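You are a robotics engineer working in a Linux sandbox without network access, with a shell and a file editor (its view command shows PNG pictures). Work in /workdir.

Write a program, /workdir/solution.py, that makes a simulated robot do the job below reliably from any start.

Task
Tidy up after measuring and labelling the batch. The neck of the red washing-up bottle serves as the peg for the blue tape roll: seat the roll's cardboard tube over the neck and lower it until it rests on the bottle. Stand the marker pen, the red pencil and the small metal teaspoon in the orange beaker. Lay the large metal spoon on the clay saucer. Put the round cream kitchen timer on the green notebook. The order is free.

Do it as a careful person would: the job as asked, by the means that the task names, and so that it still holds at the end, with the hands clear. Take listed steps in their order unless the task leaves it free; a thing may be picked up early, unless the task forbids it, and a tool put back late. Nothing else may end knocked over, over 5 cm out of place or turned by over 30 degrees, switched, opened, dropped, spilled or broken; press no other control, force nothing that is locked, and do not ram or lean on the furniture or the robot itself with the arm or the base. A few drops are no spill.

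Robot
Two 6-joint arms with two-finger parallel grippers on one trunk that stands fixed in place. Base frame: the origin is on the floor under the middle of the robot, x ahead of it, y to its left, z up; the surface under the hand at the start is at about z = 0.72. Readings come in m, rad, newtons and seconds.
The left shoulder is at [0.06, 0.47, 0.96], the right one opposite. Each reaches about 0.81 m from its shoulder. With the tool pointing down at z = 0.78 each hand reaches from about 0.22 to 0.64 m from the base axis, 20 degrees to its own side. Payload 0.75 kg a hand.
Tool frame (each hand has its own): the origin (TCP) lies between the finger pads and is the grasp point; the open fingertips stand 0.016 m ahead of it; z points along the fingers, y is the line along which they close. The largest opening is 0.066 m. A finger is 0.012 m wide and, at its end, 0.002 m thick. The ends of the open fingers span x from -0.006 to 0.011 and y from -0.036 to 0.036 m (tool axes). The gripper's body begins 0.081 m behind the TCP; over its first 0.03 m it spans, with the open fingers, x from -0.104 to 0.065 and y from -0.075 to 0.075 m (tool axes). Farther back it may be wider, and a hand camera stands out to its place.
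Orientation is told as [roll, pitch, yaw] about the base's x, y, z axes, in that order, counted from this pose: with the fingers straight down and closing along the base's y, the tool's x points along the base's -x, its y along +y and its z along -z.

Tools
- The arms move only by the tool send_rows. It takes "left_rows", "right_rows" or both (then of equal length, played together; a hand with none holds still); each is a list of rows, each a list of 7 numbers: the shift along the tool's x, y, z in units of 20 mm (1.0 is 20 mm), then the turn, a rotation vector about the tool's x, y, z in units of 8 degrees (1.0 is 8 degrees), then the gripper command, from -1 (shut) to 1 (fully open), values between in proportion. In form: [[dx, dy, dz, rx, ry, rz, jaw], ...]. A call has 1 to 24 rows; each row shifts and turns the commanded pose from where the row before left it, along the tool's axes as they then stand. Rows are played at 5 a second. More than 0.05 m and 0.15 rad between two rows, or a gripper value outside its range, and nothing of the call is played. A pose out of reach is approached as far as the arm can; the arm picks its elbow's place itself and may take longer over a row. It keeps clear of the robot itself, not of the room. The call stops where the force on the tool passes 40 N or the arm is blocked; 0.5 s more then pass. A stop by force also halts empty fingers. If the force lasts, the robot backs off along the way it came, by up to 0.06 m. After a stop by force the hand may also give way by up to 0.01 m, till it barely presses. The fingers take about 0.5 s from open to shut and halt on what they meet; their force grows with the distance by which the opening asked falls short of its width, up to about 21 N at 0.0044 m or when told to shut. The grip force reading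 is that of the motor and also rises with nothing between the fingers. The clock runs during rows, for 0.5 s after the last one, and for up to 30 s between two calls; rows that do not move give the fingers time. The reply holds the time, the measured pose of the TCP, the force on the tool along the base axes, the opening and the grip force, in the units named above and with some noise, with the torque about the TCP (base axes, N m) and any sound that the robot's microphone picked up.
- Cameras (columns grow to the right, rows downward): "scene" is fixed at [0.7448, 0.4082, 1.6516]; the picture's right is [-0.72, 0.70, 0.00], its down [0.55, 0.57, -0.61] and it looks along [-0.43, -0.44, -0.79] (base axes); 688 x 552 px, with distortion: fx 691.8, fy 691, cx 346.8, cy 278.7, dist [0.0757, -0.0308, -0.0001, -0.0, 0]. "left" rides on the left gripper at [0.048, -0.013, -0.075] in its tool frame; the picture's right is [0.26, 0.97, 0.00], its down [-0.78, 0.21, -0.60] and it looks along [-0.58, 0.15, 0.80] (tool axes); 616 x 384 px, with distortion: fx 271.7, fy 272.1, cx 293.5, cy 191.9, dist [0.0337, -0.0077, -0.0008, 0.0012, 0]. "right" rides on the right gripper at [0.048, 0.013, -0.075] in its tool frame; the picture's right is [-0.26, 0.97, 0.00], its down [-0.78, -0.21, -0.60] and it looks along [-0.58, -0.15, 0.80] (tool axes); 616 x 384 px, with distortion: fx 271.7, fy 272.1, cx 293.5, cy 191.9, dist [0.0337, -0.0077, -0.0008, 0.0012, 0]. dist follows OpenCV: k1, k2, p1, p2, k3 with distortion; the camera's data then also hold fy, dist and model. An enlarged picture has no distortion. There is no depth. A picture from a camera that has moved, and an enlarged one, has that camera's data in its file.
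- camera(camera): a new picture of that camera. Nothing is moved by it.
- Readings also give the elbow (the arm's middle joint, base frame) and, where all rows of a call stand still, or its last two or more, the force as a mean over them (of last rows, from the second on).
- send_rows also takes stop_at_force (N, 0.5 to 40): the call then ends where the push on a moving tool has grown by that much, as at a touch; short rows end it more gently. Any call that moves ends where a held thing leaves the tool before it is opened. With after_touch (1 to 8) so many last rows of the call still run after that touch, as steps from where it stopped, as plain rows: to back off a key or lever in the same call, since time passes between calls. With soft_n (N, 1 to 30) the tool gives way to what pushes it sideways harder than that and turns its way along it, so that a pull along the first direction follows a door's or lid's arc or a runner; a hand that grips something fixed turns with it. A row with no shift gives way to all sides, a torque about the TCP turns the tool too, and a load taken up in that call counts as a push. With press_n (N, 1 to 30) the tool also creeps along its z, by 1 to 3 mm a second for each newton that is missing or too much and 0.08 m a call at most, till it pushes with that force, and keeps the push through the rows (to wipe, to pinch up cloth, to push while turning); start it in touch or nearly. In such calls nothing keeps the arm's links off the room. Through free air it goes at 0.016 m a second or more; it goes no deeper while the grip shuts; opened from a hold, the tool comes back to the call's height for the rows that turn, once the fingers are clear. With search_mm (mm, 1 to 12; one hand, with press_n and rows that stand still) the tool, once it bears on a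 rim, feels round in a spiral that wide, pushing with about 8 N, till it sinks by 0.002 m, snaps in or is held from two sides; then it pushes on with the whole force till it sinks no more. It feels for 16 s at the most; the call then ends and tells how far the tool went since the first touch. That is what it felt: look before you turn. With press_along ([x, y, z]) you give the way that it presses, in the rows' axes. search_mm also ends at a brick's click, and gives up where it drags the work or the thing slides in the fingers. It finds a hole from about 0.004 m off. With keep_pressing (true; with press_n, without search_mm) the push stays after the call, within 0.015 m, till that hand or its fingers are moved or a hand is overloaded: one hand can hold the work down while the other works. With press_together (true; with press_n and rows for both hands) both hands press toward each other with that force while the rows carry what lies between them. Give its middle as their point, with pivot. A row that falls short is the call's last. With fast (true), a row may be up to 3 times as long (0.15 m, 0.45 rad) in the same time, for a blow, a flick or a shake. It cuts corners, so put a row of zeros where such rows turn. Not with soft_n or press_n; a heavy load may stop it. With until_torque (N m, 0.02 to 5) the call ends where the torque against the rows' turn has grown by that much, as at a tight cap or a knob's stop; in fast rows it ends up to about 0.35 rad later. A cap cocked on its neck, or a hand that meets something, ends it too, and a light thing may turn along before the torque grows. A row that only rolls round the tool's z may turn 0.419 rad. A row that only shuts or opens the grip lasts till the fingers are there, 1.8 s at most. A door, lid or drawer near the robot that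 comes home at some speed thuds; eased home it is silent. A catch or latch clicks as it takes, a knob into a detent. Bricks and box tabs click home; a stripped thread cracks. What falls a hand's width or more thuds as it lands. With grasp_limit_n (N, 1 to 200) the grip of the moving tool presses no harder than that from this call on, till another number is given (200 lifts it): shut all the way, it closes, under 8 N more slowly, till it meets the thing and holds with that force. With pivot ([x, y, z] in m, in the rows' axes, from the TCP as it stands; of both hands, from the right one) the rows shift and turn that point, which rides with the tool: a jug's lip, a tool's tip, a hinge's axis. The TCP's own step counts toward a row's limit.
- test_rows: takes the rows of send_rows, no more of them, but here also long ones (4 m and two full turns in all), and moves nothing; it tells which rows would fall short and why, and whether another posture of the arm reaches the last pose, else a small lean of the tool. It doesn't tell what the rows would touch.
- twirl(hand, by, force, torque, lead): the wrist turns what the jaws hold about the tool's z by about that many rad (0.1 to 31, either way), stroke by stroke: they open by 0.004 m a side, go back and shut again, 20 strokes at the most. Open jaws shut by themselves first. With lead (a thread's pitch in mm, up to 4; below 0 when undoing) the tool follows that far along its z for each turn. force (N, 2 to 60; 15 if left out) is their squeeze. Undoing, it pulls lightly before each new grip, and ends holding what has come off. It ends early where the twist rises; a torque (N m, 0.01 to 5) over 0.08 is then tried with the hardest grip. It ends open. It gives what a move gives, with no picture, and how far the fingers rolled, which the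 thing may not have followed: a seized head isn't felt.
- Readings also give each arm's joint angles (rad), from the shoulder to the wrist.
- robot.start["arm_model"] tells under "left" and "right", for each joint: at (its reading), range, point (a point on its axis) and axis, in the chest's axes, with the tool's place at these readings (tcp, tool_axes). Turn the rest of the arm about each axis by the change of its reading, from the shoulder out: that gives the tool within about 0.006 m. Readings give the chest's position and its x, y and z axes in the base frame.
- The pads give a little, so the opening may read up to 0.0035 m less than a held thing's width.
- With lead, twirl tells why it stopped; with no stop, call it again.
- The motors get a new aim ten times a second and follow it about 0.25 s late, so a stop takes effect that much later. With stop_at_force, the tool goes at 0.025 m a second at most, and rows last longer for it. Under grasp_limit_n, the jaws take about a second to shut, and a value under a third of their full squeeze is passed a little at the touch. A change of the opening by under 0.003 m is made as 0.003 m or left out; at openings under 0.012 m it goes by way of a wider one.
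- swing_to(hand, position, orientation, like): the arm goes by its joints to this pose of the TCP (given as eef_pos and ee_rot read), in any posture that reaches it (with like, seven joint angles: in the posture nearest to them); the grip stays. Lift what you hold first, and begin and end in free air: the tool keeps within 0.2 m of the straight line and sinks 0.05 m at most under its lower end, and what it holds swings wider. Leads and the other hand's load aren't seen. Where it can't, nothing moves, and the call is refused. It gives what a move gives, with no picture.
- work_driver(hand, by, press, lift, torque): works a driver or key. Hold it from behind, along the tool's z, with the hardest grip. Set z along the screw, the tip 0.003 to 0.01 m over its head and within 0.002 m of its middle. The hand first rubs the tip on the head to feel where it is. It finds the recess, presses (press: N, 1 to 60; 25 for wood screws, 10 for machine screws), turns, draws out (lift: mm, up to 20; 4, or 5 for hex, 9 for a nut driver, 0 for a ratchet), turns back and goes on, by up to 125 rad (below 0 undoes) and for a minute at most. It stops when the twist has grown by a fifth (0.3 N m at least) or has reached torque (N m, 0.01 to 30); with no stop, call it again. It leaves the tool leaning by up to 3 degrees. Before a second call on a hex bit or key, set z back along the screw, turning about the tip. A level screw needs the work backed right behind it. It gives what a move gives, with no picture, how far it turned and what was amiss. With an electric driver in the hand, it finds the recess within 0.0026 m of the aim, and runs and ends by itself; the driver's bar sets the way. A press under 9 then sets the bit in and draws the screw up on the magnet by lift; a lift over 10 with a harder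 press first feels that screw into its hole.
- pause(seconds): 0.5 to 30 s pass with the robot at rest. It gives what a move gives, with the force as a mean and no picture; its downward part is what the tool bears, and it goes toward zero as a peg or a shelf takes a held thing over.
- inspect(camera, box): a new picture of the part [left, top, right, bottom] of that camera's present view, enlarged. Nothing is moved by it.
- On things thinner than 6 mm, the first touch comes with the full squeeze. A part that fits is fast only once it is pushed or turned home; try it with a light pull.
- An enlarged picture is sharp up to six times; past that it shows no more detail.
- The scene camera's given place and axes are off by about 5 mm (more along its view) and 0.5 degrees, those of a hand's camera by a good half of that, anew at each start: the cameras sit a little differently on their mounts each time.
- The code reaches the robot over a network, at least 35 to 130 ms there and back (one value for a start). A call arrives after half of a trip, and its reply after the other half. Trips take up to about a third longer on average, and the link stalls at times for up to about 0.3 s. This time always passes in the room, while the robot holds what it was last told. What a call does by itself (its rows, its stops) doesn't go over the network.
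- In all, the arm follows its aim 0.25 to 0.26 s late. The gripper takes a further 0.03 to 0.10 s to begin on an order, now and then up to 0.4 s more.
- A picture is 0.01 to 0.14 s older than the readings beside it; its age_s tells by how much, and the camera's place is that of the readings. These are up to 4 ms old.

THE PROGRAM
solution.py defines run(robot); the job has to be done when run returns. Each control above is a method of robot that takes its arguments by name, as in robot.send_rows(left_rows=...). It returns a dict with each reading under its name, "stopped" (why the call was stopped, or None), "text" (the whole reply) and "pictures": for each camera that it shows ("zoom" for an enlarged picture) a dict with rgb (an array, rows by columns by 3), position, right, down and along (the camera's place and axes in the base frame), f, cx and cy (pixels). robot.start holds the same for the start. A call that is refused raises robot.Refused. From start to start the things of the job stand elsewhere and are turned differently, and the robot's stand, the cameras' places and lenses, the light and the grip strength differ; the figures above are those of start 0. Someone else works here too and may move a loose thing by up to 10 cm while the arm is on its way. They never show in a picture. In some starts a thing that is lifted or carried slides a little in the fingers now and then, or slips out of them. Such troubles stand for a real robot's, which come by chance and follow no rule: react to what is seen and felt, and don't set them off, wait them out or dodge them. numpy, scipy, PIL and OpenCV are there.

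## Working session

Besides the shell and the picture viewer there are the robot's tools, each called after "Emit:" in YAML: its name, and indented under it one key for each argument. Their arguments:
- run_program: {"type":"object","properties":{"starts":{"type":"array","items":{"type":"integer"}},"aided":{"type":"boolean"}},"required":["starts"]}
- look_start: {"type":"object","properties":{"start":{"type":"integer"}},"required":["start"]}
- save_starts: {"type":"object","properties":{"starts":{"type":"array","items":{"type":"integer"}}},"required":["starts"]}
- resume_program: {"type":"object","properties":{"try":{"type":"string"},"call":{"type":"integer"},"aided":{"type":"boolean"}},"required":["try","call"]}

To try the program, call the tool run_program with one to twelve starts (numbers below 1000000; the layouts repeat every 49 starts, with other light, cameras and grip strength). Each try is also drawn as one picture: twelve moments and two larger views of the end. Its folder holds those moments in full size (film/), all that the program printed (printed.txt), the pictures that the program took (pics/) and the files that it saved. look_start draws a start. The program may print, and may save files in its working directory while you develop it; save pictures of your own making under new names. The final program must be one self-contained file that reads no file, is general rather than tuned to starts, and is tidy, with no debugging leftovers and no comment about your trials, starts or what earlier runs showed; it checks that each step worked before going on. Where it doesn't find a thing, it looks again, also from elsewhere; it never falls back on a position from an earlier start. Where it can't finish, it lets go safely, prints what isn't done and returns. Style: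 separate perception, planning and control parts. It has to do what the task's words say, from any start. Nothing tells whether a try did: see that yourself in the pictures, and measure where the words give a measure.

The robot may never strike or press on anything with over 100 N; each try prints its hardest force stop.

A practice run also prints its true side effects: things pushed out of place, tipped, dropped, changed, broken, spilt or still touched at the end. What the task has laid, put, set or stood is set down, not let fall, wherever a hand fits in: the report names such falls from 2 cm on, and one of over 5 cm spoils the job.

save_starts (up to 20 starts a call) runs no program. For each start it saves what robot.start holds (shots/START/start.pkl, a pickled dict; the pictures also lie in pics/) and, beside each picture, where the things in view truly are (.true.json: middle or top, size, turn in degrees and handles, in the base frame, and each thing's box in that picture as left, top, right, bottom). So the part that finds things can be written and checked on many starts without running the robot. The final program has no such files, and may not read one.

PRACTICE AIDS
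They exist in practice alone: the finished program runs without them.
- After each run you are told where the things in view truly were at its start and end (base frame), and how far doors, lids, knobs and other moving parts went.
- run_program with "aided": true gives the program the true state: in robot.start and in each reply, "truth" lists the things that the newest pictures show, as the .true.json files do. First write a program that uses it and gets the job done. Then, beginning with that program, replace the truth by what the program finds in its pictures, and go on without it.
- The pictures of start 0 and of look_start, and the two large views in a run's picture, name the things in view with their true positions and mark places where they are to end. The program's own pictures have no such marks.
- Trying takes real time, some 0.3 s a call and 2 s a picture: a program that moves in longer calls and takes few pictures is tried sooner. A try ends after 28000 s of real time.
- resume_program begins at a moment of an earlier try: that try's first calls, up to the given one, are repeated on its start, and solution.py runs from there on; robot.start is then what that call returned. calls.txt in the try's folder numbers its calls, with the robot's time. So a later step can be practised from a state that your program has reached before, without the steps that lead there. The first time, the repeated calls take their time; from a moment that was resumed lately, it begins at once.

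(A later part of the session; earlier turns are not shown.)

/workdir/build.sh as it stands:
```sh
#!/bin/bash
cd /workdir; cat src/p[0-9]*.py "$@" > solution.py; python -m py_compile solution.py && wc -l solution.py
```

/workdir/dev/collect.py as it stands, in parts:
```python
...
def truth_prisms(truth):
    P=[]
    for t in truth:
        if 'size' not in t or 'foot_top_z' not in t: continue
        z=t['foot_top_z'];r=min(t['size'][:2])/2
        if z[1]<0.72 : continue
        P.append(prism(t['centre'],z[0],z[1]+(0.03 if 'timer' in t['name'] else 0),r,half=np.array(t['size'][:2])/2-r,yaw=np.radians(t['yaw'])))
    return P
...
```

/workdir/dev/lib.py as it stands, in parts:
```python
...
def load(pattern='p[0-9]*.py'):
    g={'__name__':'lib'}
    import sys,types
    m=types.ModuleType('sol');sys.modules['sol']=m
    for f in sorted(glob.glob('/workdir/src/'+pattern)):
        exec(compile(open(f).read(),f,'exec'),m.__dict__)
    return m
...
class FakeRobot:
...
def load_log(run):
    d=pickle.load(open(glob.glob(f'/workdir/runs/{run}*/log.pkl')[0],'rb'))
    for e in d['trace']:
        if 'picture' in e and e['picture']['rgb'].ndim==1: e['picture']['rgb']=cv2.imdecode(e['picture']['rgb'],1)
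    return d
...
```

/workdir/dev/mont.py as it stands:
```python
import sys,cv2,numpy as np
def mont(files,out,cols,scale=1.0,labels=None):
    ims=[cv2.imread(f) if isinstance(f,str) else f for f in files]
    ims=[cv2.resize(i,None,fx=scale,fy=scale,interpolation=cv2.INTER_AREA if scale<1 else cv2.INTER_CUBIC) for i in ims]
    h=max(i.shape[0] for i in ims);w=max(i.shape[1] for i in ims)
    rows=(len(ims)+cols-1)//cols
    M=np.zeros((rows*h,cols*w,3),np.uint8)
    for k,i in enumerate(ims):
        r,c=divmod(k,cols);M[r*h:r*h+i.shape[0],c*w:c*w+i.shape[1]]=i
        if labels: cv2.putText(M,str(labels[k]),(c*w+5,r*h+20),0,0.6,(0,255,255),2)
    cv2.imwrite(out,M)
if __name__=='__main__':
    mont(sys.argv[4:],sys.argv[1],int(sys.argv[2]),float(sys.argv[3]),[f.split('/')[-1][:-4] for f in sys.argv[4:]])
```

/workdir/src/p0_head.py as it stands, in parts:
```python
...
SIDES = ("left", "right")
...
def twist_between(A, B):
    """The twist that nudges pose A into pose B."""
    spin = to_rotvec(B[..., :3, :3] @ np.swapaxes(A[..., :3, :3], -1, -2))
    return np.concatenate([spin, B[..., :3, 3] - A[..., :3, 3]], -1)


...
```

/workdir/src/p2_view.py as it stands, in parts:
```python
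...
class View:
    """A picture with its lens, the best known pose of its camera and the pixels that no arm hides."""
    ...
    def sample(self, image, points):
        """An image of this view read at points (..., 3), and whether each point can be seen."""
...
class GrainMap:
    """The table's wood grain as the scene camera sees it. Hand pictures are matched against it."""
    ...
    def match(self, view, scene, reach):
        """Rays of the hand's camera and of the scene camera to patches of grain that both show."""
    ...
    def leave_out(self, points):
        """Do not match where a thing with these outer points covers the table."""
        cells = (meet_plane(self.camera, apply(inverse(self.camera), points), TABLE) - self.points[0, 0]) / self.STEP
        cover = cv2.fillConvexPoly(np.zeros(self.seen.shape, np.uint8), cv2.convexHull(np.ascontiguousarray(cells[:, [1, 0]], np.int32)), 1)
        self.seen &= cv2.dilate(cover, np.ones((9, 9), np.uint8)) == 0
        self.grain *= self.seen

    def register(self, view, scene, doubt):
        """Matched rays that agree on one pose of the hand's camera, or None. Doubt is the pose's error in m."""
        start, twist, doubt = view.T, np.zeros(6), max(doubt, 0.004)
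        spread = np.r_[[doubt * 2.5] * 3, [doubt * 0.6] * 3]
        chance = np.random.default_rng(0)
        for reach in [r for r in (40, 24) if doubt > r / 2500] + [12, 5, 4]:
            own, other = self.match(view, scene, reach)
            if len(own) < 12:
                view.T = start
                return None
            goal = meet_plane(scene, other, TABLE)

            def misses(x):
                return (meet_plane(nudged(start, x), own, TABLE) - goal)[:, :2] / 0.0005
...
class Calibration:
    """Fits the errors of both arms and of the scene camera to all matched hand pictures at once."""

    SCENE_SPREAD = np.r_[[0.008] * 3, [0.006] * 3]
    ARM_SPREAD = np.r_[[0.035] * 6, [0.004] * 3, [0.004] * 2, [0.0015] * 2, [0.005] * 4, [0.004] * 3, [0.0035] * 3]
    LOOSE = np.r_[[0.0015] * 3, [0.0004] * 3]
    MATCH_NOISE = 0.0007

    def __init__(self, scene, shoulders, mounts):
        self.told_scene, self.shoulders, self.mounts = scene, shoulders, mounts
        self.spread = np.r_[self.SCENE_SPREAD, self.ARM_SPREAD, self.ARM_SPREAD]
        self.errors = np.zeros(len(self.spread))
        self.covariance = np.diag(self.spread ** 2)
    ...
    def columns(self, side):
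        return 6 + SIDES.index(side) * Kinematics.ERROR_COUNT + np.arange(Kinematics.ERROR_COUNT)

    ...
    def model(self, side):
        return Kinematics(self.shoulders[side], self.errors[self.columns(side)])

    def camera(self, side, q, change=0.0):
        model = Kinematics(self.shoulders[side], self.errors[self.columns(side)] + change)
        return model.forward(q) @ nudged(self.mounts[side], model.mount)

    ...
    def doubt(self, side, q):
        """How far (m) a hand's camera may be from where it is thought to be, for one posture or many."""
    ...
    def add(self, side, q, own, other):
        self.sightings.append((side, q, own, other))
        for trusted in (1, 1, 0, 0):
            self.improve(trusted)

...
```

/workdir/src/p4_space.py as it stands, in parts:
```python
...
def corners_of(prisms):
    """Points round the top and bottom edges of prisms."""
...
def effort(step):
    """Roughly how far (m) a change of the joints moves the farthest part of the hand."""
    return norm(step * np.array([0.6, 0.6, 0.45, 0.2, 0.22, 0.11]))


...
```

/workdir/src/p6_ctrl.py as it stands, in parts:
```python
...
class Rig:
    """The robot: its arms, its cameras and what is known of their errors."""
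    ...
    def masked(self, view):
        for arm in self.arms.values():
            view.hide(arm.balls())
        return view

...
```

```bash
cd /workdir && cat dev/collect.py dev/lib.py dev/t3.py; cat runs/008_start6/printed.txt
```

```text
import pickle,time
def truth_prisms(truth):
    P=[]
    for t in truth:
        if 'size' not in t or 'foot_top_z' not in t: continue
        z=t['foot_top_z'];r=min(t['size'][:2])/2
        if z[1]<0.72 : continue
        P.append(prism(t['centre'],z[0],z[1]+(0.03 if 'timer' in t['name'] else 0),r,half=np.array(t['size'][:2])/2-r,yaw=np.radians(t['yaw'])))
    return P
PARK=np.array([0,-0.9,2.2,0,1.6,0])
def run(robot):
    rig=Rig(robot);truth=robot.start['truth'];T={t['name']:t for t in truth}
    P=truth_prisms(truth)+[prism((0.73,-0.3),0.72,1.13,0.16),prism((0.9,0),0.72,0.95,0.01,half=(0.15,1.0))]*1
    if 'big vinegar bottle' in T: P.pop(-2)
    P.append(prism((0.74,-0.6),0.72,0.87,0.25))
    def go(arm,q):
        other=[prism(b,b[2]-b[3],b[2]+b[3],b[3]) for a in rig.arms.values() if a is not arm for b in a.balls()[42::2]]
        arm.follow(Space(arm.side,arm.model,P+other).route(arm.q,q,0.04))
    try:
        for arm in rig.arms.values(): go(arm,PARK)
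        area=raster((0.17,-0.62),(0.78,0.45),0.02).reshape(-1,3);rig.grain=GrainMap(rig.scene_view(np.vstack([area,area[area[:,0]>0.45]+UP*0.22]),3));[rig.grain.leave_out(corners_of([p])) for p in truth_prisms(truth)]
        rig.trace.append(dict(camera='full',picture=robot.camera(camera='scene')['pictures']['scene'],reply=rig.reply))
        rng=np.random.default_rng(int(T['spoon']['yaw'])+1000)
        for arm in rig.arms.values():
            sp=Space(arm.side,arm.model,P);sg=1 if arm.side=='left' else -1
            g=rig.grain;Q,cnt=lookouts(sp,rig.lenses[arm.side],g.points[::25,::25][g.seen[::25,::25]]);print(np.percentile(cnt,[50,70,90]))
            Q=Q[cnt>min(60,np.percentile(cnt,70))];out=[]
            for k in range(8):
                d=rig.calibration.doubt(arm.side,Q)
                i=np.argmax(np.log(d)-0.25*effort(Q-arm.q));q=Q[i];Q=Q[effort(Q-q)>0.1]
                try: go(arm,q)
                except Trouble as e: print(str(e)[:100],arm.q.round(2));continue
                v=rig.hand_view(arm);out.append('%.1f%s'%(d[i]*1000,'' if v.matched else 'x'))
            print(arm.side,len(Q),*out);out=[];st=[]
            for name in ('spoon','plant saucer','masking tape','washing-up liquid','marker pen','orange beaker','pencil','teaspoon','kitchen timer','notebook'):
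                t=T[name];c=np.array([*t['centre'][:2],t['foot_top_z'][1]+(0.03 if 'timer' in name else 0)]);n=200
                hd=np.arctan2(c[1]-arm.shoulder[1],c[0]-0.06)
                R=tool_axes(hd+rng.normal(0,0.6,n),rng.uniform(0,0.9,n),rng.choice([0,0,np.pi],n)+rng.normal(0,0.3,n))
                Q=arm.model.solve(pose(R,c-R[:,:,2]*0.07)).reshape(-1,6);Q=Q[(arm.model.margin(Q)>0.05)&(np.abs(Q[:,3])<2.2)&(Q[:,2]>0.75)&(Q[:,2]<2.5)]
                if len(Q): Q=Q[Space(arm.side,arm.model,P).clearance(Q)>0.028]
                if len(Q)<8: continue
                try:
                    go(arm,Q[0]);Tt=arm.model.forward(Q[0]);n0=len(rig.trace);arm.settle(Tt);st.append((len(rig.trace)-n0,norm(arm.pose[:3,3]-Tt[:3,3])))
                    v=rig.hand_view(arm);rig.trace[-1]['about']=name;out.append(name[:6]+('' if v.matched else 'X'))
                    if name in('spoon','kitchen timer','teaspoon','masking tape','pencil','orange beaker'):
                        rig.scene_view(c+circle(8)*0.12);rig.trace[-1]['about']=name
                except Trouble as e: print(str(e)[:100],arm.q.round(2));continue
            print(*out,'settle',' '.join('%d/%.1f'%(a,b*1000) for a,b in st))
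            go(arm,PARK)
            if arm.adrift: arm.retake_aim()
    finally:
        for e in rig.trace:
            e['reply']={k:v for k,v in e['reply'].items() if k not in('pictures','text')}
            if 'picture' in e: e['picture']=dict(e['picture'],rgb=cv2.imencode('.jpg',e['picture']['rgb'],[cv2.IMWRITE_JPEG_QUALITY,98,cv2.IMWRITE_JPEG_SAMPLING_FACTOR,cv2.IMWRITE_JPEG_SAMPLING_FACTOR_444])[1])
        pickle.dump(dict(start=robot.start,trace=rig.trace,errors=rig.calibration.errors,sightings=rig.calibration.sightings),open('log.pkl','wb'))
import glob
def load(pattern='p[0-9]*.py'):
    g={'__name__':'lib'}
    import sys,types
    m=types.ModuleType('sol');sys.modules['sol']=m
    for f in sorted(glob.glob('/workdir/src/'+pattern)):
        exec(compile(open(f).read(),f,'exec'),m.__dict__)
    return m
S=load()
globals().update({k:v for k,v in S.__dict__.items() if not k.startswith('__')})
np.set_printoptions(precision=3,suppress=True,linewidth=220)
import pickle
class FakeRobot:
    def __init__(s,start): s.start=start
def load_log(run):
    d=pickle.load(open(glob.glob(f'/workdir/runs/{run}*/log.pkl')[0],'rb'))
    for e in d['trace']:
        if 'picture' in e and e['picture']['rgb'].ndim==1: e['picture']['rgb']=cv2.imdecode(e['picture']['rgb'],1)
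    return d
from mont import mont
def calibrated(run):
    d=load_log(run);rig=Rig(FakeRobot(d['start']));cal=rig.calibration;cal.errors=d['errors']
    for a in rig.arms.values(): a.model=cal.model(a.side)
    views=[]
    for e in d['trace']:
        c=e.get('camera')
        if c is None or c=='full': continue
        rig.reply=e['reply']
        v=View(e['picture'],cal.scene if c=='scene' else cal.camera(c,rig.arms[c].q));v.cam=c;v.about=e.get('about');v.reply=e['reply']
        views.append(rig.masked(v))
    return d,rig,views
def tpose(t,z=TABLE): return pose(turn(2,np.radians(t['yaw'])),[*t['centre'][:2],z])
def plane_img(v,T,ur,vr,res,ax=(0,1),off=0.0,step=0.01):
    U,V=np.meshgrid(np.arange(ur[0],ur[1],res),np.arange(vr[1],vr[0],-res));P=np.zeros(U.shape+(3,))+off
    P[...,ax[0]]=U;P[...,ax[1]]=V
    im,seen=v.sample(v.rgb,apply(T,P.reshape(-1,3)).reshape(P.shape));im=im[...,::-1].copy()
    if step:
        from geo import grid
        grid(im,ur,vr,res,step)
    return im,seen.mean()
from lib import *
from mont import mont
import sys
d=load_log(sys.argv[1]);rig=Rig(FakeRobot(d['start']));cal=rig.calibration
tiles=[]
for e in d['trace']:
    if e.get('camera')=='scene': rig.reply=e['reply'];tiles.append(rig.masked(View(e['picture'],cal.scene)))
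rig.grain=gm=GrainMap(tiles);ims=[];lab=[]
cv2.imwrite('mos.png',gm.grid.mosaic(tiles,TABLE)[0][...,::-1]*(0.5+0.5*gm.seen[...,None]))
for e in d['trace']:
    s=e.get('camera')
    if s not in SIDES: continue
    rig.reply=e['reply'];arm=rig.arms[s];q=arm.q
    v=rig.masked(View(e['picture'],cal.camera(s,q)));T0=v.T;db=cal.doubt(s,q)
    r=gm.register(v,cal.scene,0.04)
    ims.append((v.rgb[...,::-1]*(0.6+0.4*v.free[...,None])).astype(np.uint8));lab.append('%d %s'%(len(ims),'ok' if r else 'X'))
    if r is None: print(len(ims),s,q,'fail');continue
    tw=twist_between(T0,v.T);cal.add(s,q,*r)
    for a in rig.arms.values(): a.model=cal.model(a.side)
    print(len(ims),s,q,'doubt %.1f'%(db*1000),len(r[0]),np.degrees(tw[:3]),tw[3:]*1000)
mont(ims[:24],'m.png',4,0.7,lab)
print(cal.errors[:6]*1000)
for s in SIDES: print(cal.errors[cal.columns(s)].round(4)*1000)
[ 93. 134. 206.]
left 1570 45.2 15.4 11.2x 10.9 6.9 5.0 4.7 4.3
spoonX plant  maskin washin marker orange pencil teaspo settle 4/1.2 2/1.1 1/0.6 0/1.1 6/1.4 4/1.0 4/1.2 0/1.0
[113. 157. 216.]
right 1530 44.4 15.0x 14.9x 15.3x 14.9x 14.9x 15.1x 14.4x
spoonX maskin marker orange pencil teaspo kitche noteboX settle 4/0.7 4/1.1 3/0.9 6/1.6 1/1.1 0/1.1 2/0.9 2/0.5
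```

```bash
cd /workdir/dev && cat mont.py geo.py && cat > t3.py <<'EOF'
from lib import *
import sys
d=load_log(sys.argv[1]);rig=Rig(FakeRobot(d['start']));cal=rig.calibration
e=[e for e in d['trace'] if e.get('camera')=='scene'][0]
rig.reply=e['reply'];sv=rig.masked(View(e['picture'],cal.scene))
rig.grain=gm=GrainMap(sv);ims=[];lab=[]
src=open('collect.py').read();exec(src[:src.index('PARK')])
[gm.leave_out(corners_of([p])) for p in truth_prisms(d['start']['truth'])]
cv2.imwrite('mos.png',sv.sample(sv.rgb,gm.points)[0][...,::-1]*(0.5+0.5*gm.seen[...,None]))
final=Rig(FakeRobot(d['start'])).calibration;final.errors=d['errors']
for e in d['trace']:
    s=e.get('camera')
    if s not in SIDES: continue
    rig.reply=e['reply'];arm=rig.arms[s];q=arm.q
    v=rig.masked(View(e['picture'],cal.camera(s,q)));T0=v.T;db=cal.doubt(s,q)
    r=gm.register(v,cal.scene,db)
    ims.append((v.rgb[...,::-1]*(0.6+0.4*v.free[...,None])).astype(np.uint8));lab.append('%d %s'%(len(ims),'ok' if r else 'X'))
    tf=twist_between(T0,final.camera(s,q))
    if r is None:
        v.T=final.camera(s,q);n=len(gm.match(v,final.scene,5)[0])
        print(len(ims),s,q,'doubt %.1f'%(db*1000),'fail',np.degrees(tf[:3]),tf[3:]*1000,'at final',n);continue
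    tw=twist_between(T0,v.T);cal.add(s,q,*r)
    for a in rig.arms.values(): a.model=cal.model(a.side)
    print(len(ims),s,q,'doubt %.1f'%(db*1000),len(r[0]),np.degrees(tw[:3]),tw[3:]*1000,np.degrees(tf[:3]),tf[3:]*1000)
mont(ims[:32],'m.png',4,0.7,lab)
print(cal.errors[:6]*1000)
for s in SIDES: print(cal.errors[cal.columns(s)].round(4)*1000)
EOF
python t3.py 008_start6
```

```text
import sys,cv2,numpy as np
def mont(files,out,cols,scale=1.0,labels=None):
    ims=[cv2.imread(f) if isinstance(f,str) else f for f in files]
    ims=[cv2.resize(i,None,fx=scale,fy=scale,interpolation=cv2.INTER_AREA if scale<1 else cv2.INTER_CUBIC) for i in ims]
    h=max(i.shape[0] for i in ims);w=max(i.shape[1] for i in ims)
    rows=(len(ims)+cols-1)//cols
    M=np.zeros((rows*h,cols*w,3),np.uint8)
    for k,i in enumerate(ims):
        r,c=divmod(k,cols);M[r*h:r*h+i.shape[0],c*w:c*w+i.shape[1]]=i
        if labels: cv2.putText(M,str(labels[k]),(c*w+5,r*h+20),0,0.6,(0,255,255),2)
    cv2.imwrite(out,M)
if __name__=='__main__':
    mont(sys.argv[4:],sys.argv[1],int(sys.argv[2]),float(sys.argv[3]),[f.split('/')[-1][:-4] for f in sys.argv[4:]])
import numpy as np, cv2, pickle, json
def proj(c,P):
    P=np.asarray(P,float)-c['position']
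    z=P@c['along'];x=P@c['right']/z;y=P@c['down']/z
    k=c.get('dist',[0]*5);r2=x*x+y*y;s=1+k[0]*r2+k[1]*r2*r2
    xd=x*s+2*k[2]*x*y+k[3]*(r2+2*x*x); yd=y*s+k[2]*(r2+2*y*y)+2*k[3]*x*y
    return np.stack([c['f']*xd+c['cx'],c.get('fy',c['f'])*yd+c['cy']],-1)
def plane(c,o,u,v,ur,vr,res):
    U,V=np.meshgrid(np.arange(ur[0],ur[1],res),np.arange(vr[1],vr[0],-res))
    P=np.asarray(o)+U[...,None]*np.asarray(u)+V[...,None]*np.asarray(v)
    p=proj(c,P).astype(np.float32)
    return cv2.remap(c['rgb'],p[...,0],p[...,1],cv2.INTER_LINEAR)[:,:,::-1].copy()
def grid(im,ur,vr,res,step=0.01):
    for u in np.arange(np.ceil(ur[0]/step),ur[1]/step)*step:
        x=int(round((u-ur[0])/res)); im[:,x]=(im[:,x]*0.6+100).astype(np.uint8); cv2.putText(im,str(int(round(u*1000))),(x+1,12),0,0.35,(0,255,255))
    for v in np.arange(np.floor(vr[0]/step)+1,vr[1]/step)*step:
        y=int(round((vr[1]-v)/res))
        if y<im.shape[0]: im[y]=(im[y]*0.6+100).astype(np.uint8); cv2.putText(im,str(int(round(v*1000))),(1,y-1),0,0.35,(0,255,255))
    return im
1 left [-0.885  0.646  1.147 -0.238  0.333 -2.873] doubt 45.2 36 [-1.771  1.639  0.713] [ 5.034 14.834  8.907] [-1.982  1.689  1.33 ] [5.9   5.784 7.447]
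2 left [-0.88   0.447  1.844  0.655  1.731 -0.436] doubt 15.6 11 [-0.181 -0.804 -0.126] [ -3.786   0.576 -19.725] [-0.823  0.764 -0.249] [-0.896 -2.692 -4.391]
3 left [ 0.111  0.041  2.236 -0.956  1.726  1.477] doubt 11.5 fail [ 0.361 -0.508  1.226] [ 6.555  3.673 -5.543] at final 193
4 left [ 0.104  0.21   1.889 -1.078  1.486  1.416] doubt 11.3 24 [ 0.146 -0.438  1.325] [ 3.257 12.06  -9.747] [ 0.173 -0.207  1.343] [ 6.318  4.594 -7.022]
5 left [-0.712 -0.674  2.342  0.217  1.153  0.038] doubt 7.4 22 [-0.907 -0.425 -0.152] [-0.684  1.7    1.67 ] [-0.835 -0.298 -0.162] [-2.305 -4.248  4.223]
6 left [-0.604 -0.45   2.264  0.328  0.901 -0.11 ] doubt 5.5 34 [-0.367 -0.106 -0.01 ] [-0.821  1.109 -1.82 ] [-0.165  0.195 -0.053] [-2.157 -4.601  2.191]
7 left [-0.611 -0.398  2.16  -0.249  1.102 -0.214] doubt 5.1 26 [ 0.052  0.156 -0.05 ] [ 0.125 -0.777  1.367] [-0.074  0.221 -0.034] [-1.231 -4.404  2.543]
8 left [-0.515 -0.251  2.304  0.035  0.981 -0.262] doubt 4.4 17 [-0.075  0.373 -0.11 ] [1.89  0.652 2.044] [-0.109  0.147  0.016] [ 0.144 -4.414  2.271]
9 left [-0.647  0.566  1.969 -0.884  1.016  2.078] doubt 4.0 fail [ 0.153 -0.042  0.063] [ 1.39  -3.346  0.231] at final 7
10 left [-0.05   0.441  2.312 -1.309  0.87  -0.756] doubt 4.0 11 [-0.227 -0.179  0.436] [0.583 1.31  2.031] [-0.166  0.015  0.149] [ 2.401 -3.789  1.526]
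11 left [-0.87   0.402  2.179 -2.114  0.176  2.637] doubt 3.8 29 [ 0.017 -0.065  0.346] [-1.892 -1.282  0.87 ] [-0.121 -0.054 -0.019] [ 2.902 -5.195  0.324]
12 left [-0.783  0.591  1.054  0.643  1.156  2.188] doubt 3.3 48 [ 0.103 -0.229 -0.06 ] [-1.879  0.383 -1.435] [-0.121 -0.19   0.078] [ 1.73  -2.868 -0.253]
13 left [-1.004  0.973  0.869 -0.091  1.065  0.767] doubt 3.0 49 [ 0.009 -0.144 -0.207] [-0.507  1.521  1.509] [-0.18  -0.128  0.039] [ 1.797 -2.698  0.32 ]
14 left [-0.8    0.889  0.776  0.124  1.031 -0.045] doubt 2.7 16 [-0.373 -0.265 -0.125] [-0.116  2.141 -1.354] [-0.207 -0.117  0.024] [ 1.199 -2.691 -0.123]
15 left [-1.18   0.808  1.217  0.207  1.019 -1.333] doubt 2.9 40 [-0.201 -0.362 -0.002] [-0.715  0.774 -0.838] [-0.125 -0.168  0.048] [ 0.757 -3.372 -0.448]
16 left [-1.193  1.073  0.864 -0.172  0.545 -2.914] doubt 2.6 32 [-0.184 -0.041 -0.036] [-0.858  1.51  -0.195] [-0.061 -0.025 -0.007] [ 0.253 -3.766  0.395]
17 right [0.766 0.65  1.116 0.812 0.553 2.417] doubt 44.4 27 [-1.66   0.883 -0.402] [ -3.466  15.848 -11.547] [-1.566  0.462 -0.554] [ -6.27   11.594 -11.178]
18 right [ 1.06   0.586  1.619 -1.132  1.805  0.36 ] doubt 14.9 fail [ 1.458 -5.12   0.668] [7.014 2.302 2.471] at final 72
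19 right [ 1.023  0.336  1.775 -0.889  1.799  0.549] doubt 14.9 fail [ 0.802 -5.154 -0.068] [7.75  0.604 1.011] at final 144
20 right [ 1.282  0.012  2.187 -1.09   1.563  0.629] doubt 15.3 fail [ 2.65  -4.333  0.176] [7.416 4.9   0.59 ] at final 97
21 right [ 1.141  0.028  2.052 -1.078  1.463  0.661] doubt 14.9 fail [ 2.109 -4.401 -0.351] [7.656 3.695 2.784] at final 62
22 right [ 1.429 -0.003  2.393 -1.538  1.204  0.681] doubt 14.9 fail [ 3.75  -2.521  0.806] [3.46  9.666 1.374] at final 126
23 right [ 1.526  0.032  2.314 -1.419  1.475 -2.292] doubt 15.1 fail [ 4.01  -2.898  1.185] [ 0.979 -1.045  8.519] at final 301
24 right [ 1.415  0.274  1.961 -1.636  1.133 -2.446] doubt 14.4 fail [ 3.685 -2.381  0.793] [ 2.017 -0.982 10.856] at final 119
25 right [1.002 0.824 1.346 0.959 0.833 1.311] doubt 6.8 fail [-0.856 -0.724  0.089] [ 1.953 -0.045 -1.532] at final 24
26 right [ 1.13   0.651  1.635 -0.71   0.264 -2.594] doubt 8.1 27 [ 0.73  -2.05  -0.576] [1.491 2.17  2.366] [ 0.932 -1.581 -0.66 ] [ 3.487 -0.2    2.833]
27 right [0.846 0.576 1.597 0.113 0.803 2.482] doubt 4.2 52 [ 0.542 -0.168 -0.493] [-0.396 -2.917  1.332] [ 0.168 -0.286 -0.309] [-0.413 -3.743  0.368]
28 right [ 0.711  0.776  0.983  0.154  0.866 -0.574] doubt 5.4 22 [0.357 0.016 0.102] [-2.1    2.446  1.825] [ 0.497 -0.377 -0.059] [-3.758 -0.049  1.2  ]
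29 right [ 1.081  0.55   1.722 -0.091  0.618  0.748] doubt 2.9 35 [ 0.078 -0.599 -0.078] [-1.672 -2.374 -2.325] [ 0.04  -0.486 -0.2  ] [-2.514 -3.507 -1.905]
30 right [ 0.751  0.313  2.087  0.065  0.737 -2.485] doubt 2.7 15 [ 0.726  1.236 -0.285] [ 2.029 -0.92  -3.536] [-0.045  0.224 -0.066] [-0.152 -1.418 -0.657]
31 right [ 0.515  0.321  1.929 -0.401  0.696  0.756] doubt 2.6 16 [-0.355 -1.279 -0.298] [-3.094  3.214 -4.142] [-0.031 -0.132 -0.043] [-0.95  -0.068 -0.393]
32 right [ 0.211  0.132  2.379  0.068  0.632 -2.907] doubt 2.6 9 [ 0.032  0.693 -0.088] [ 1.576  2.977 -0.898] [-0.04   0.12   0.015] [ 0.423 -0.317  0.183]
[-0.194 -2.864  7.64  -1.652 -7.76   2.247]
[ 12.5  11.6  -0.8 -41.9 -10.9  -7.   -0.1  -0.8   0.4  -3.6  -8.2  -0.4  -0.7  -1.   -2.7   2.1   4.5  -4.9  -0.3  -0.2   4.6   0.9  -3.2]
[ 16.5  -3.1   4.4 -67.4  -1.6  72.6   0.9   4.2  -3.8   4.7  -9.   -1.7   0.7   3.2   0.1  -0.3   3.   -0.8   1.8   1.   -2.3  -1.1   4.1][ WARN:0@0.685] global loadsave.cpp:1063 imwrite_ Unsupported depth image for selected encoder is fallbacked to CV_8U.
```

```bash
cd /workdir/dev && cat > t11.py <<'EOF'
from lib import *
E=[];Sc=[]
for f in sorted(glob.glob('/workdir/runs/0*/log.pkl')):
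    d=pickle.load(open(f,'rb'))
    if not isinstance(d,dict) or 'errors' not in d: continue
    e=d['errors']
    if len(e)!=52: continue
    print(f[14:28],(e[:6]*1000).round(0));Sc.append(e[:6])
    for k in (6,29): print('   ',(e[k:k+23]*1000).round(0));E.append(e[k:k+23])
E=np.array(E)*1000
print(E.mean(0).round(1));print(E.std(0).round(1));print(np.sqrt((np.array(Sc)**2).mean(0))*1000)
EOF
python t11.py
```

```text
006_start0/log [ 6. -9.  4.  5. -0.  2.]
    [ 19.  -3.   0. -53. -36.   7.  -2.  -1.  -1.  -0.  -0.  -2.  -1.   1.  -0.  -3.  -4.   1.  -2.   0.   0.  -0.  -2.]
    [-15.  -3.  -0.  44. -38.  -4.  -3.   1.  -2.   1.  -0.  -1.  -0.   0.   3.  -1.  -4.  -5.  -5.   0.   1.  -1.  -2.]
007_start1/log [ 2. -3.  2. -3. -6. -6.]
    [ 26.   1.   0. -88.  -4.   2.   2.   2.  -1.  -2.  -8.  -1.   0.   1.   4.  -2.  -1.   1.  -7.  -0.   3.   1.  -2.]
    [ 13.   9.  -4. -52.   9. -14.   1.   4.  -1.  -4.  -3.  -2.  -2.  -1.  -0.  -1.  -0.   5.  -1.  -1.  -2.   1.   1.]
007_start2/log [-1. -9. -4. -6. -3. -4.]
    [ -9.   4.   8.  22. -19. -37.   1.   1.   1.   1.  -5.   0.  -0.  -1.   2.  -0.   0.  -3.   1.  -0.   4.  -2.  -9.]
    [  0.  -5.   6.  -5.  19. -57.   5.   3.  -1.  -1.   1.  -0.  -0.   0.  -1.   3.  -0.  -3.  -0.  -1.   1.   1.  -0.]
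007_start3/log [ 4.  4. -2. -6.  1. -4.]
    [-27.   4.   7.  61.  22. -16.   8.  -3.  -0.   9.  -4.  -2.  -2.  -2.  -1.  -2.  -4.   3.   1.   0.  -2.  -1.   3.]
    [-11.  -5.   1.  21.   3. -73.  -1.   2.  -0.   4.   1.  -2.  -2.   1.   4.  -0.   2.  -3.   1.  -1.  -1.   2.  -0.]
007_start4/log [ 3.  1. -2. -3.  3.  2.]
    [  9.  -5.   1. -17.   4. -36.   0.  -4.  -2.  -2.   3.  -2.  -2.   1.  -0.  -0.   0.  -1.   2.  -0.  -5.   0.   5.]
    [ -1.   2.  -8.  13.   9. -41.   2.   1.  -2.   2.   2.  -2.  -1.   0.   1.   1.  -1.  -1.  -1.  -0.  -0.  -2.   2.]
008_start5/log [ 3. -9.  5. -3.  5.  1.]
    [ 3. -7.  6. 11. 43. 17.  5. -2.  1. -0.  3. -1. -2.  1. -1.  1.  3.  1. -2.  0.  2. -0. -3.]
    [ -1.  -3.  12.  24. -35.  -2.  -3.   0.  -2.   0.  -5.  -1.  -1.  -0.  -1.  -1.   1.   2.  -1.  -0.  -2.  -1.   1.]
008_start6/log [ 0. -3.  8. -2. -7.  1.]
    [ 13.  12.  -1. -42. -10.  -7.   0.  -0.  -0.  -5.  -9.  -1.  -1.  -1.  -3.   3.   5.  -5.  -1.  -0.   5.   1.  -3.]
    [ 17.  -2.   2. -67.  -2.  72.   1.   4.  -4.   4.  -9.  -1.   1.   3.   1.  -2.   3.  -1.   1.   1.  -2.  -1.   4.]
[  2.5  -0.1   2.1  -9.3  -2.5 -13.6   1.1   0.5  -1.    0.6  -2.3  -1.3  -0.9   0.2   0.5  -0.3  -0.   -0.7  -1.   -0.2   0.2  -0.   -0.5]
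[14.2  5.5  5.  43.2 22.8 34.3  3.   2.3  1.2  3.5  4.1  0.7  0.8  1.3  2.   1.7  2.6  2.8  2.4  0.5  2.7  1.1  3.4]
[3.195 6.446 4.485 4.416 4.423 3.33 ]
```

View /workdir/dev/m.png

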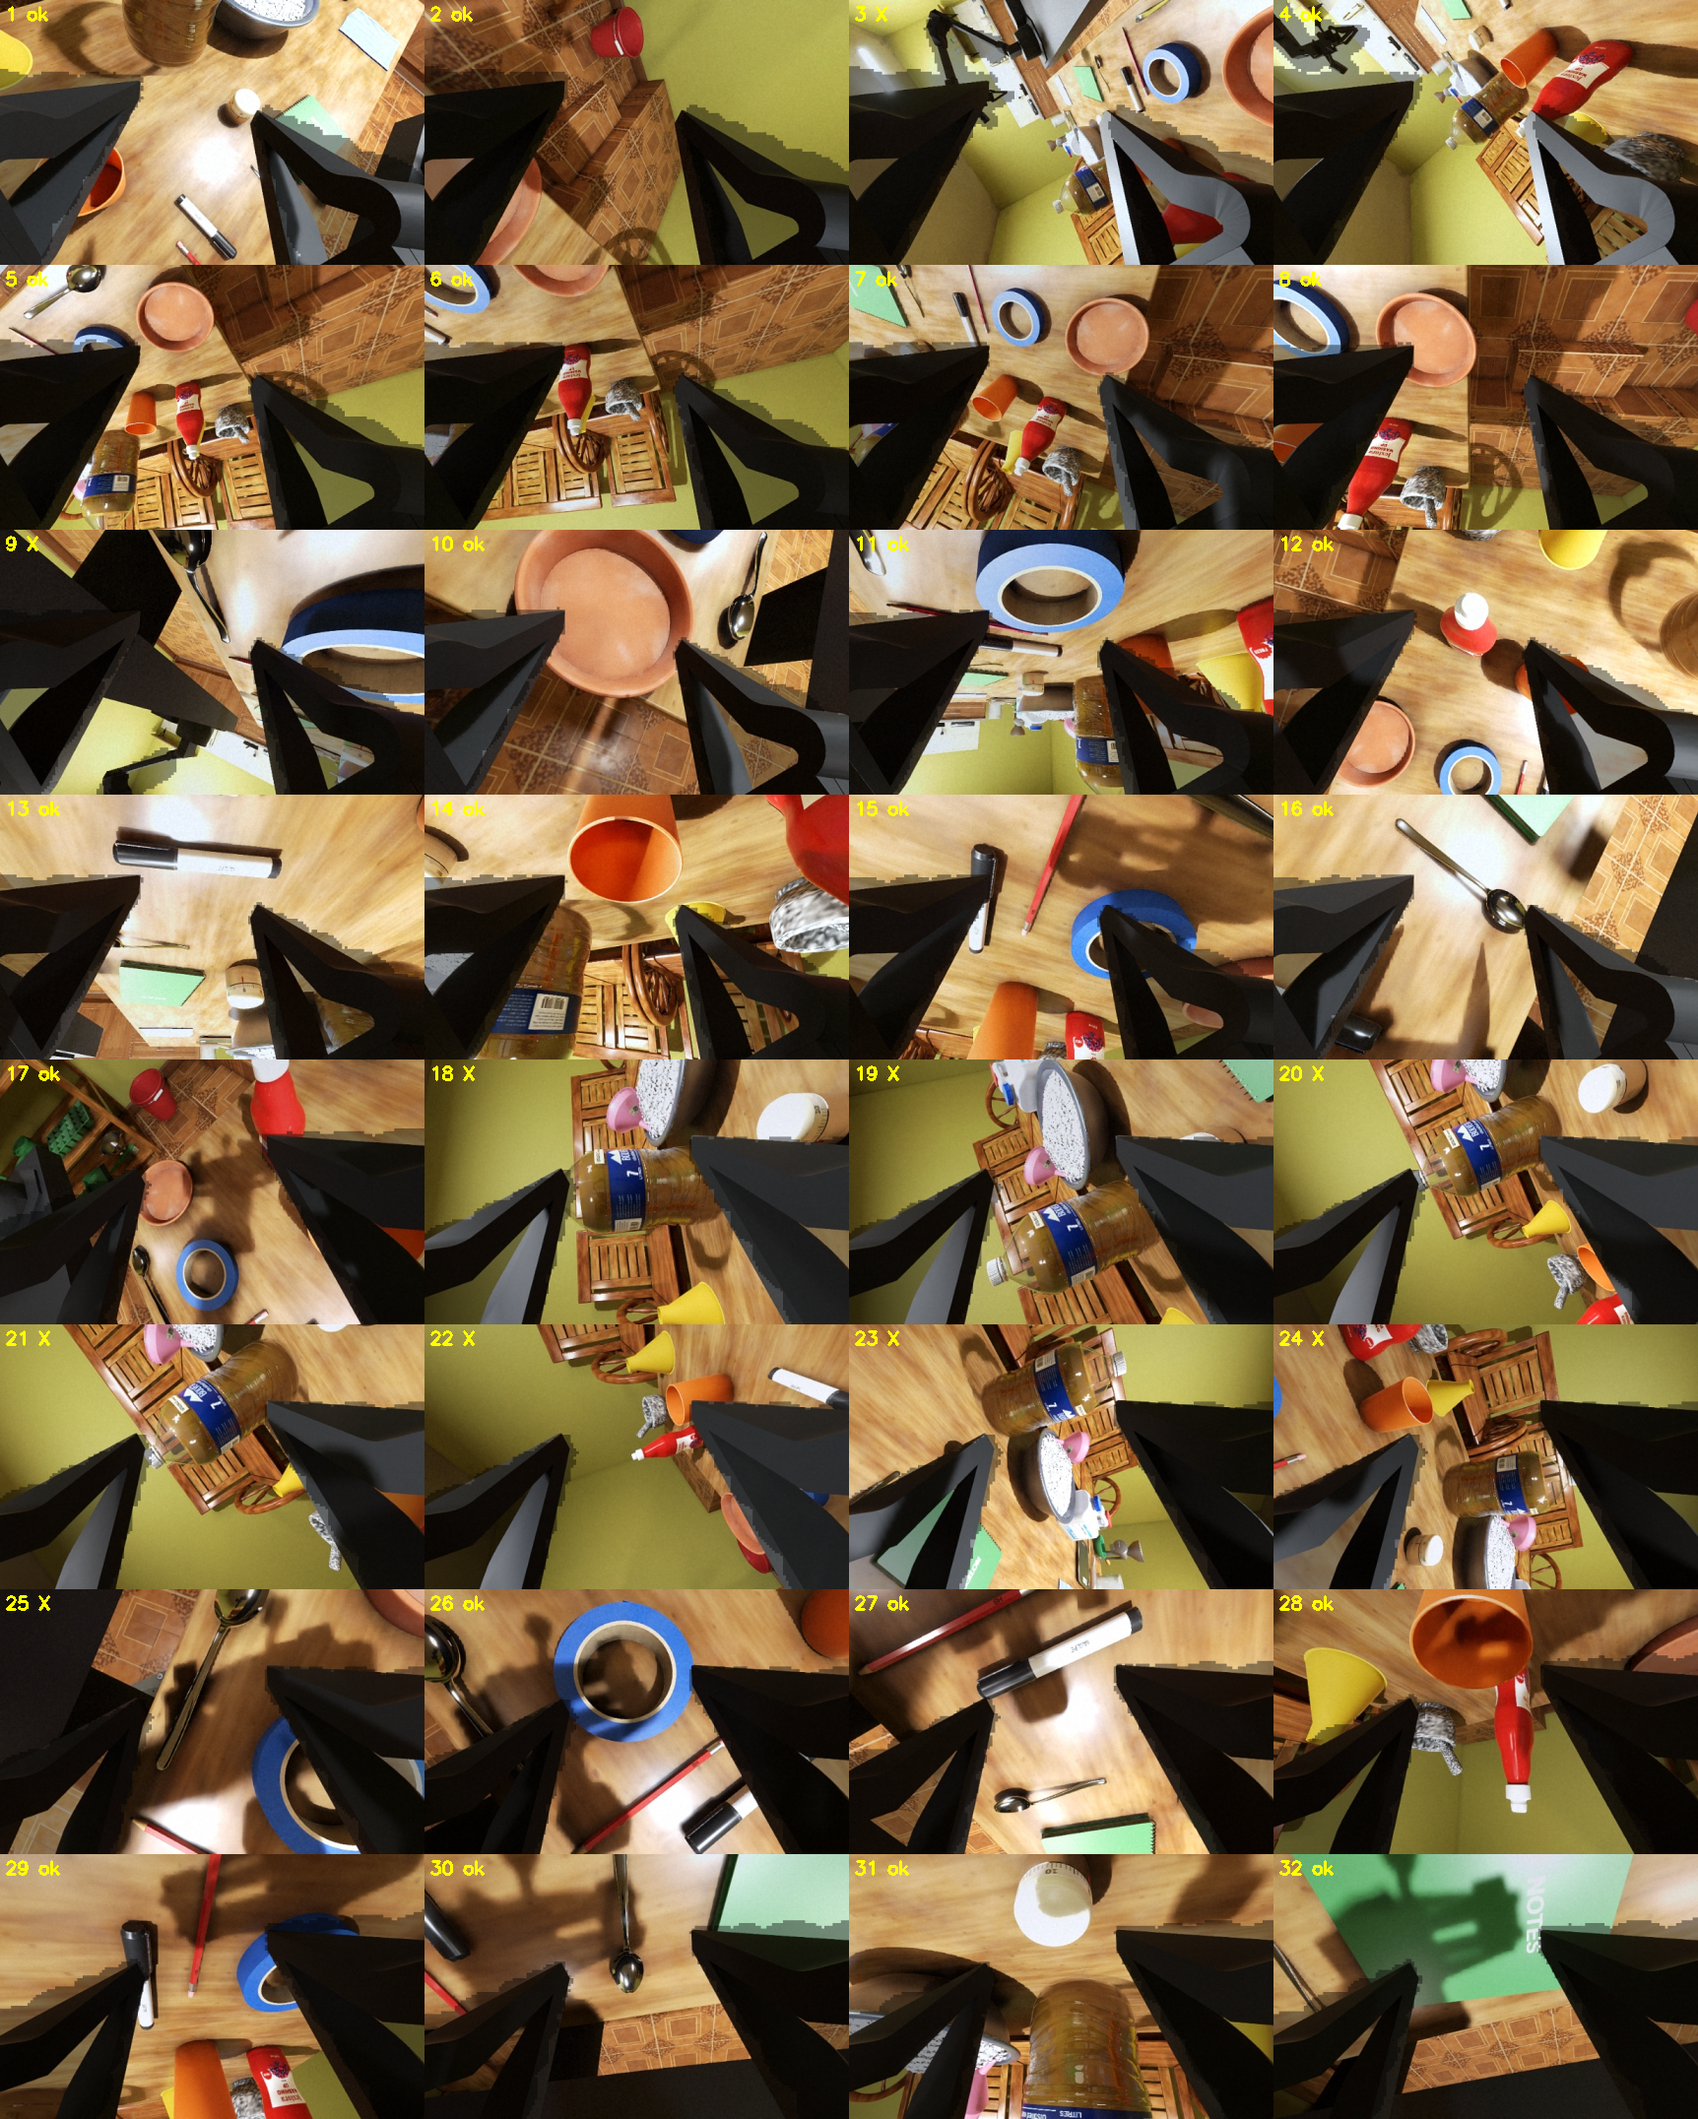

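```bash
cd /workdir && python - <<'EOF'
import re
p='src/p2_view.py';s=open(p).read()
s=s.replace("ARM_SPREAD = np.r_[[0.035] * 6, [0.004] * 3, [0.004] * 2, [0.0015] * 2, [0.005] * 4, [0.004] * 3, [0.0035] * 3]",
"ARM_SPREAD = np.r_[0.018, 0.008, 0.008, 0.05, 0.03, 0.045, [0.0035] * 3, [0.005] * 2, [0.0015] * 2,\n                       [0.004] * 4, [0.004] * 3, [0.0035] * 3]")
s=s.replace("SCENE_SPREAD = np.r_[[0.008] * 3, [0.006] * 3]","SCENE_SPREAD = np.r_[[0.006] * 3, [0.005] * 3]")
s=s.replace("for reach in [r for r in (40, 24) if doubt > r / 2500] + [12, 5, 4]:","for reach in [r for r in (40, 24) if doubt > r / 4000] + [12, 5, 4]:")
open(p,'w').write(s)
p='dev/collect.py';s=open(p).read()
s=s.replace("Q=Q[cnt>min(60,np.percentile(cnt,70))];out=[]","out=[]")
s=s.replace("i=np.argmax(np.log(d)-0.25*effort(Q-arm.q));q=Q[i];Q=Q[effort(Q-q)>0.1]","i=np.argmax(np.log(d)+np.log(np.minimum(cnt,200)+1)*(1.2 if k<3 else 0.7)-0.25*effort(Q-arm.q));q=Q[i];ci=cnt[i];keep=effort(Q-q)>0.12;Q=Q[keep];cnt=cnt[keep]")
s=s.replace("out.append('%.1f%s'%(d[i]*1000,'' if v.matched else 'x'))","out.append('%.1f%s/%d'%(d[i]*1000,'' if v.matched else 'x',ci))")
s=s.replace(";print(np.percentile(cnt,[50,70,90]))","")
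s=s.replace(",'settle',' '.join('%d/%.1f'%(a,b*1000) for a,b in st))",")")
open(p,'w').write(s)
EOF
./build.sh dev/collect.py; grep -n "argmax" dev/collect.py
```

```text
854 solution.py
30:                i=np.argmax(np.log(d)+np.log(np.minimum(cnt,200)+1)*(1.2 if k<3 else 0.7)-0.25*effort(Q-arm.q));q=Q[i];ci=cnt[i];keep=effort(Q-q)>0.12;Q=Q[keep];cnt=cnt[keep]
```

Emit:
run_program:
  starts: [6,7,8,9]
  aided: true

```text
start 6: the program ran to its end; ended at 309 s after 153 calls; force stops 0; side effects: none; picture: runs/009_start6/film.png
truly, at the start (base frame, m): kitchen timer middle [0.488, -0.305, 0.737], turned -160.0 degrees; notebook middle [0.33, -0.403, 0.726], turned 169.0 degrees; spoon middle [0.236, 0.116, 0.729], turned 87.0 degrees; plant saucer middle [0.374, 0.26, 0.734], turned -174.0 degrees; marker pen middle [0.382, -0.076, 0.729], turned -180.0 degrees; orange beaker middle [0.558, -0.001, 0.778], turned 21.0 degrees; pencil middle [0.315, -0.026, 0.724], turned 180.0 degrees; teaspoon middle [0.316, -0.221, 0.727], turned 171.0 degrees; masking tape middle [0.355, 0.074, 0.732], turned 145.0 degrees; washing-up liquid middle [0.595, 0.147, 0.832], turned -101.0 degrees; dial middle [0.488, -0.305, 0.768], turned to 0.0 degrees (shut 0.0, open 355.0); white bottle cap middle [0.731, -0.307, 1.099], turned -46.0 degrees
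truly, at the end (base frame, m): kitchen timer middle [0.488, -0.305, 0.737], turned -160.0 degrees; notebook middle [0.33, -0.403, 0.726], turned 169.0 degrees; spoon middle [0.236, 0.116, 0.729], turned 87.0 degrees; plant saucer middle [0.374, 0.26, 0.734], turned -174.0 degrees; marker pen middle [0.382, -0.076, 0.729], turned -180.0 degrees; orange beaker middle [0.558, -0.001, 0.778], turned 21.0 degrees; pencil middle [0.315, -0.026, 0.724], turned 180.0 degrees; teaspoon middle [0.316, -0.221, 0.727], turned 171.0 degrees; masking tape middle [0.355, 0.074, 0.732], turned 145.0 degrees; washing-up liquid middle [0.595, 0.147, 0.832], turned -101.0 degrees
truly, parts that move: dial turns from 0 (shut) to 355 (open) degrees: 0 at the start, 0 to 0 on the way, 0 at the end
left 2306 24.7/227 17.4/266 7.0/202 5.0/272 3.6/219 3.3/243 3.2/233 3.1/220
spoonX plant  maskin washin marker orange pencil teaspo
right 2073 23.9/290 16.4/202 8.1/194 3.7/209 2.7/203 2.7/210 2.3/245 2.0/212
spoonX maskin marker orange pencil teaspo kitche notebo

start 7: the program ran to its end; ended at 289 s after 146 calls; force stops 0; side effects: none; picture: runs/009_start7/film.png
truly, at the start (base frame, m): kitchen timer middle [0.536, -0.259, 0.737], turned -126.0 degrees; notebook middle [0.306, -0.359, 0.726], turned 88.0 degrees; spoon middle [0.241, 0.138, 0.729], turned -68.0 degrees; plant saucer middle [0.396, 0.258, 0.734], turned -88.0 degrees; marker pen middle [0.267, -0.052, 0.729], turned -145.0 degrees; orange beaker middle [0.491, -0.099, 0.778], turned 66.0 degrees; pencil middle [0.309, -0.158, 0.724], turned -2.0 degrees; teaspoon middle [0.388, -0.205, 0.727], turned 170.0 degrees; masking tape middle [0.389, 0.08, 0.732], turned -18.0 degrees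; washing-up liquid middle [0.634, 0.097, 0.832], turned -15.0 degrees; dial middle [0.536, -0.259, 0.768], turned to 0.0 degrees (shut 0.0, open 355.0)
truly, at the end (base frame, m): kitchen timer middle [0.536, -0.259, 0.737], turned -126.0 degrees; notebook middle [0.306, -0.359, 0.726], turned 88.0 degrees; spoon middle [0.29, 0.107, 0.729], turned -68.0 degrees; plant saucer middle [0.396, 0.258, 0.734], turned -88.0 degrees; marker pen middle [0.267, -0.052, 0.729], turned -145.0 degrees; orange beaker middle [0.491, -0.099, 0.778], turned 66.0 degrees; pencil middle [0.309, -0.158, 0.724], turned -2.0 degrees; teaspoon middle [0.388, -0.205, 0.727], turned 170.0 degrees; masking tape middle [0.389, 0.08, 0.732], turned -18.0 degrees; washing-up liquid middle [0.634, 0.097, 0.832], turned -15.0 degrees
truly, parts that move: dial turns from 0 (shut) to 355 (open) degrees: 0 at the start, 0 to 0 on the way, 0 at the end
left 2496 24.9/283 16.4/273 6.6/201 5.2/226 3.4/223 3.0/206 3.0/213 3.1/258
spoon plant  maskin washinX marker orange pencil
no free way for the right arm [ 1.26  0.78  1.24 -1.46  0.56 -2.32]
right 1888 23.8/233 16.1/240 7.4/186 3.6/236 2.5/197 2.1/253 2.1/215
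spoonX maskin marker orange pencil teaspo kitche noteboX

start 8: the program ran to its end; ended at 287 s after 150 calls; force stops 0; side effects: none; picture: runs/009_start8/film.png
truly, at the start (base frame, m): kitchen timer middle [0.472, -0.186, 0.737], turned -175.0 degrees; notebook middle [0.345, -0.325, 0.726], turned -88.0 degrees; spoon middle [0.26, 0.18, 0.729], turned -90.0 degrees; plant saucer middle [0.376, 0.35, 0.734], turned 89.0 degrees; marker pen middle [0.367, 0.074, 0.729], turned -10.0 degrees; orange beaker middle [0.552, 0.028, 0.778], turned -1.0 degrees; pencil middle [0.372, -0.073, 0.724], turned 93.0 degrees; teaspoon middle [0.474, -0.092, 0.727], turned 155.0 degrees; masking tape middle [0.4, 0.173, 0.732], turned -179.0 degrees; washing-up liquid middle [0.5, 0.183, 0.832], turned 90.0 degrees; dial middle [0.472, -0.186, 0.768], turned to 0.0 degrees (shut 0.0, open 355.0)
truly, at the end (base frame, m): kitchen timer middle [0.472, -0.186, 0.737], turned -175.0 degrees; notebook middle [0.345, -0.325, 0.726], turned -88.0 degrees; spoon middle [0.26, 0.18, 0.729], turned -90.0 degrees; plant saucer middle [0.376, 0.35, 0.734], turned 89.0 degrees; marker pen middle [0.367, 0.074, 0.729], turned -10.0 degrees; orange beaker middle [0.552, 0.028, 0.778], turned -1.0 degrees; pencil middle [0.372, -0.073, 0.724], turned 93.0 degrees; teaspoon middle [0.474, -0.092, 0.727], turned 155.0 degrees; masking tape middle [0.4, 0.173, 0.732], turned -179.0 degrees; washing-up liquid middle [0.5, 0.183, 0.832], turned 90.0 degrees
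truly, parts that move: dial turns from 0 (shut) to 355 (open) degrees: 0 at the start, 0 to 0 on the way, 0 at the end
left 1580 24.5/244 17.0/244 7.1/204 4.8/318 3.7/251 3.6/385 3.3/241 3.2/309
spoon plant  maskin washin marker orange pencil teaspo kitche
right 2029 24.2/308 15.3/213 6.8/194 3.8/223 3.8/229 2.9/214 2.7/239 2.8/248
spoonX maskinX marker orange pencil teaspo kitche notebo

start 9: the program ran to its end; ended at 268 s after 130 calls; force stops 0; side effects: none; picture: runs/009_start9/film.png
truly, at the start (base frame, m): kitchen timer middle [0.518, -0.261, 0.737], turned 57.0 degrees; notebook middle [0.329, -0.341, 0.726], turned 84.0 degrees; spoon middle [0.261, 0.268, 0.729], turned -92.0 degrees; plant saucer middle [0.468, 0.358, 0.734], turned -101.0 degrees; marker pen middle [0.366, 0.063, 0.729], turned 2.0 degrees; orange beaker middle [0.644, 0.067, 0.778], turned 40.0 degrees; pencil middle [0.366, -0.077, 0.724], turned 28.0 degrees; teaspoon middle [0.262, -0.186, 0.727], turned -145.0 degrees; masking tape middle [0.428, 0.187, 0.732], turned 91.0 degrees; washing-up liquid middle [0.631, 0.211, 0.832], turned -74.0 degrees; dial middle [0.518, -0.261, 0.768], turned to 0.0 degrees (shut 0.0, open 355.0)
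truly, at the end (base frame, m): kitchen timer middle [0.518, -0.261, 0.737], turned 57.0 degrees; notebook middle [0.329, -0.341, 0.726], turned 84.0 degrees; spoon middle [0.261, 0.268, 0.729], turned -92.0 degrees; plant saucer middle [0.468, 0.358, 0.734], turned -101.0 degrees; marker pen middle [0.366, 0.063, 0.729], turned 2.0 degrees; orange beaker middle [0.644, 0.067, 0.778], turned 40.0 degrees; pencil middle [0.366, -0.077, 0.724], turned 28.0 degrees; teaspoon middle [0.262, -0.186, 0.727], turned -145.0 degrees; masking tape middle [0.428, 0.187, 0.732], turned 91.0 degrees; washing-up liquid middle [0.631, 0.211, 0.832], turned -74.0 degrees
truly, parts that move: dial turns from 0 (shut) to 355 (open) degrees: 0 at the start, 0 to 0 on the way, 0 at the end
left 2546 25.4/319 17.1/217 7.4/231 5.0/209 3.8/238 3.4/354 3.1/344 3.1/257
spoon plant X maskin washin marker orange pencil teaspo
no free way for the right arm [ 1.27  0.77  1.26 -1.48  0.56 -2.3 ]
right 2224 23.8/294 16.1/233 7.4/219 3.6/241 2.7/215 2.4/229 2.2/234
maskin marker pencil teaspo kitche notebo
```

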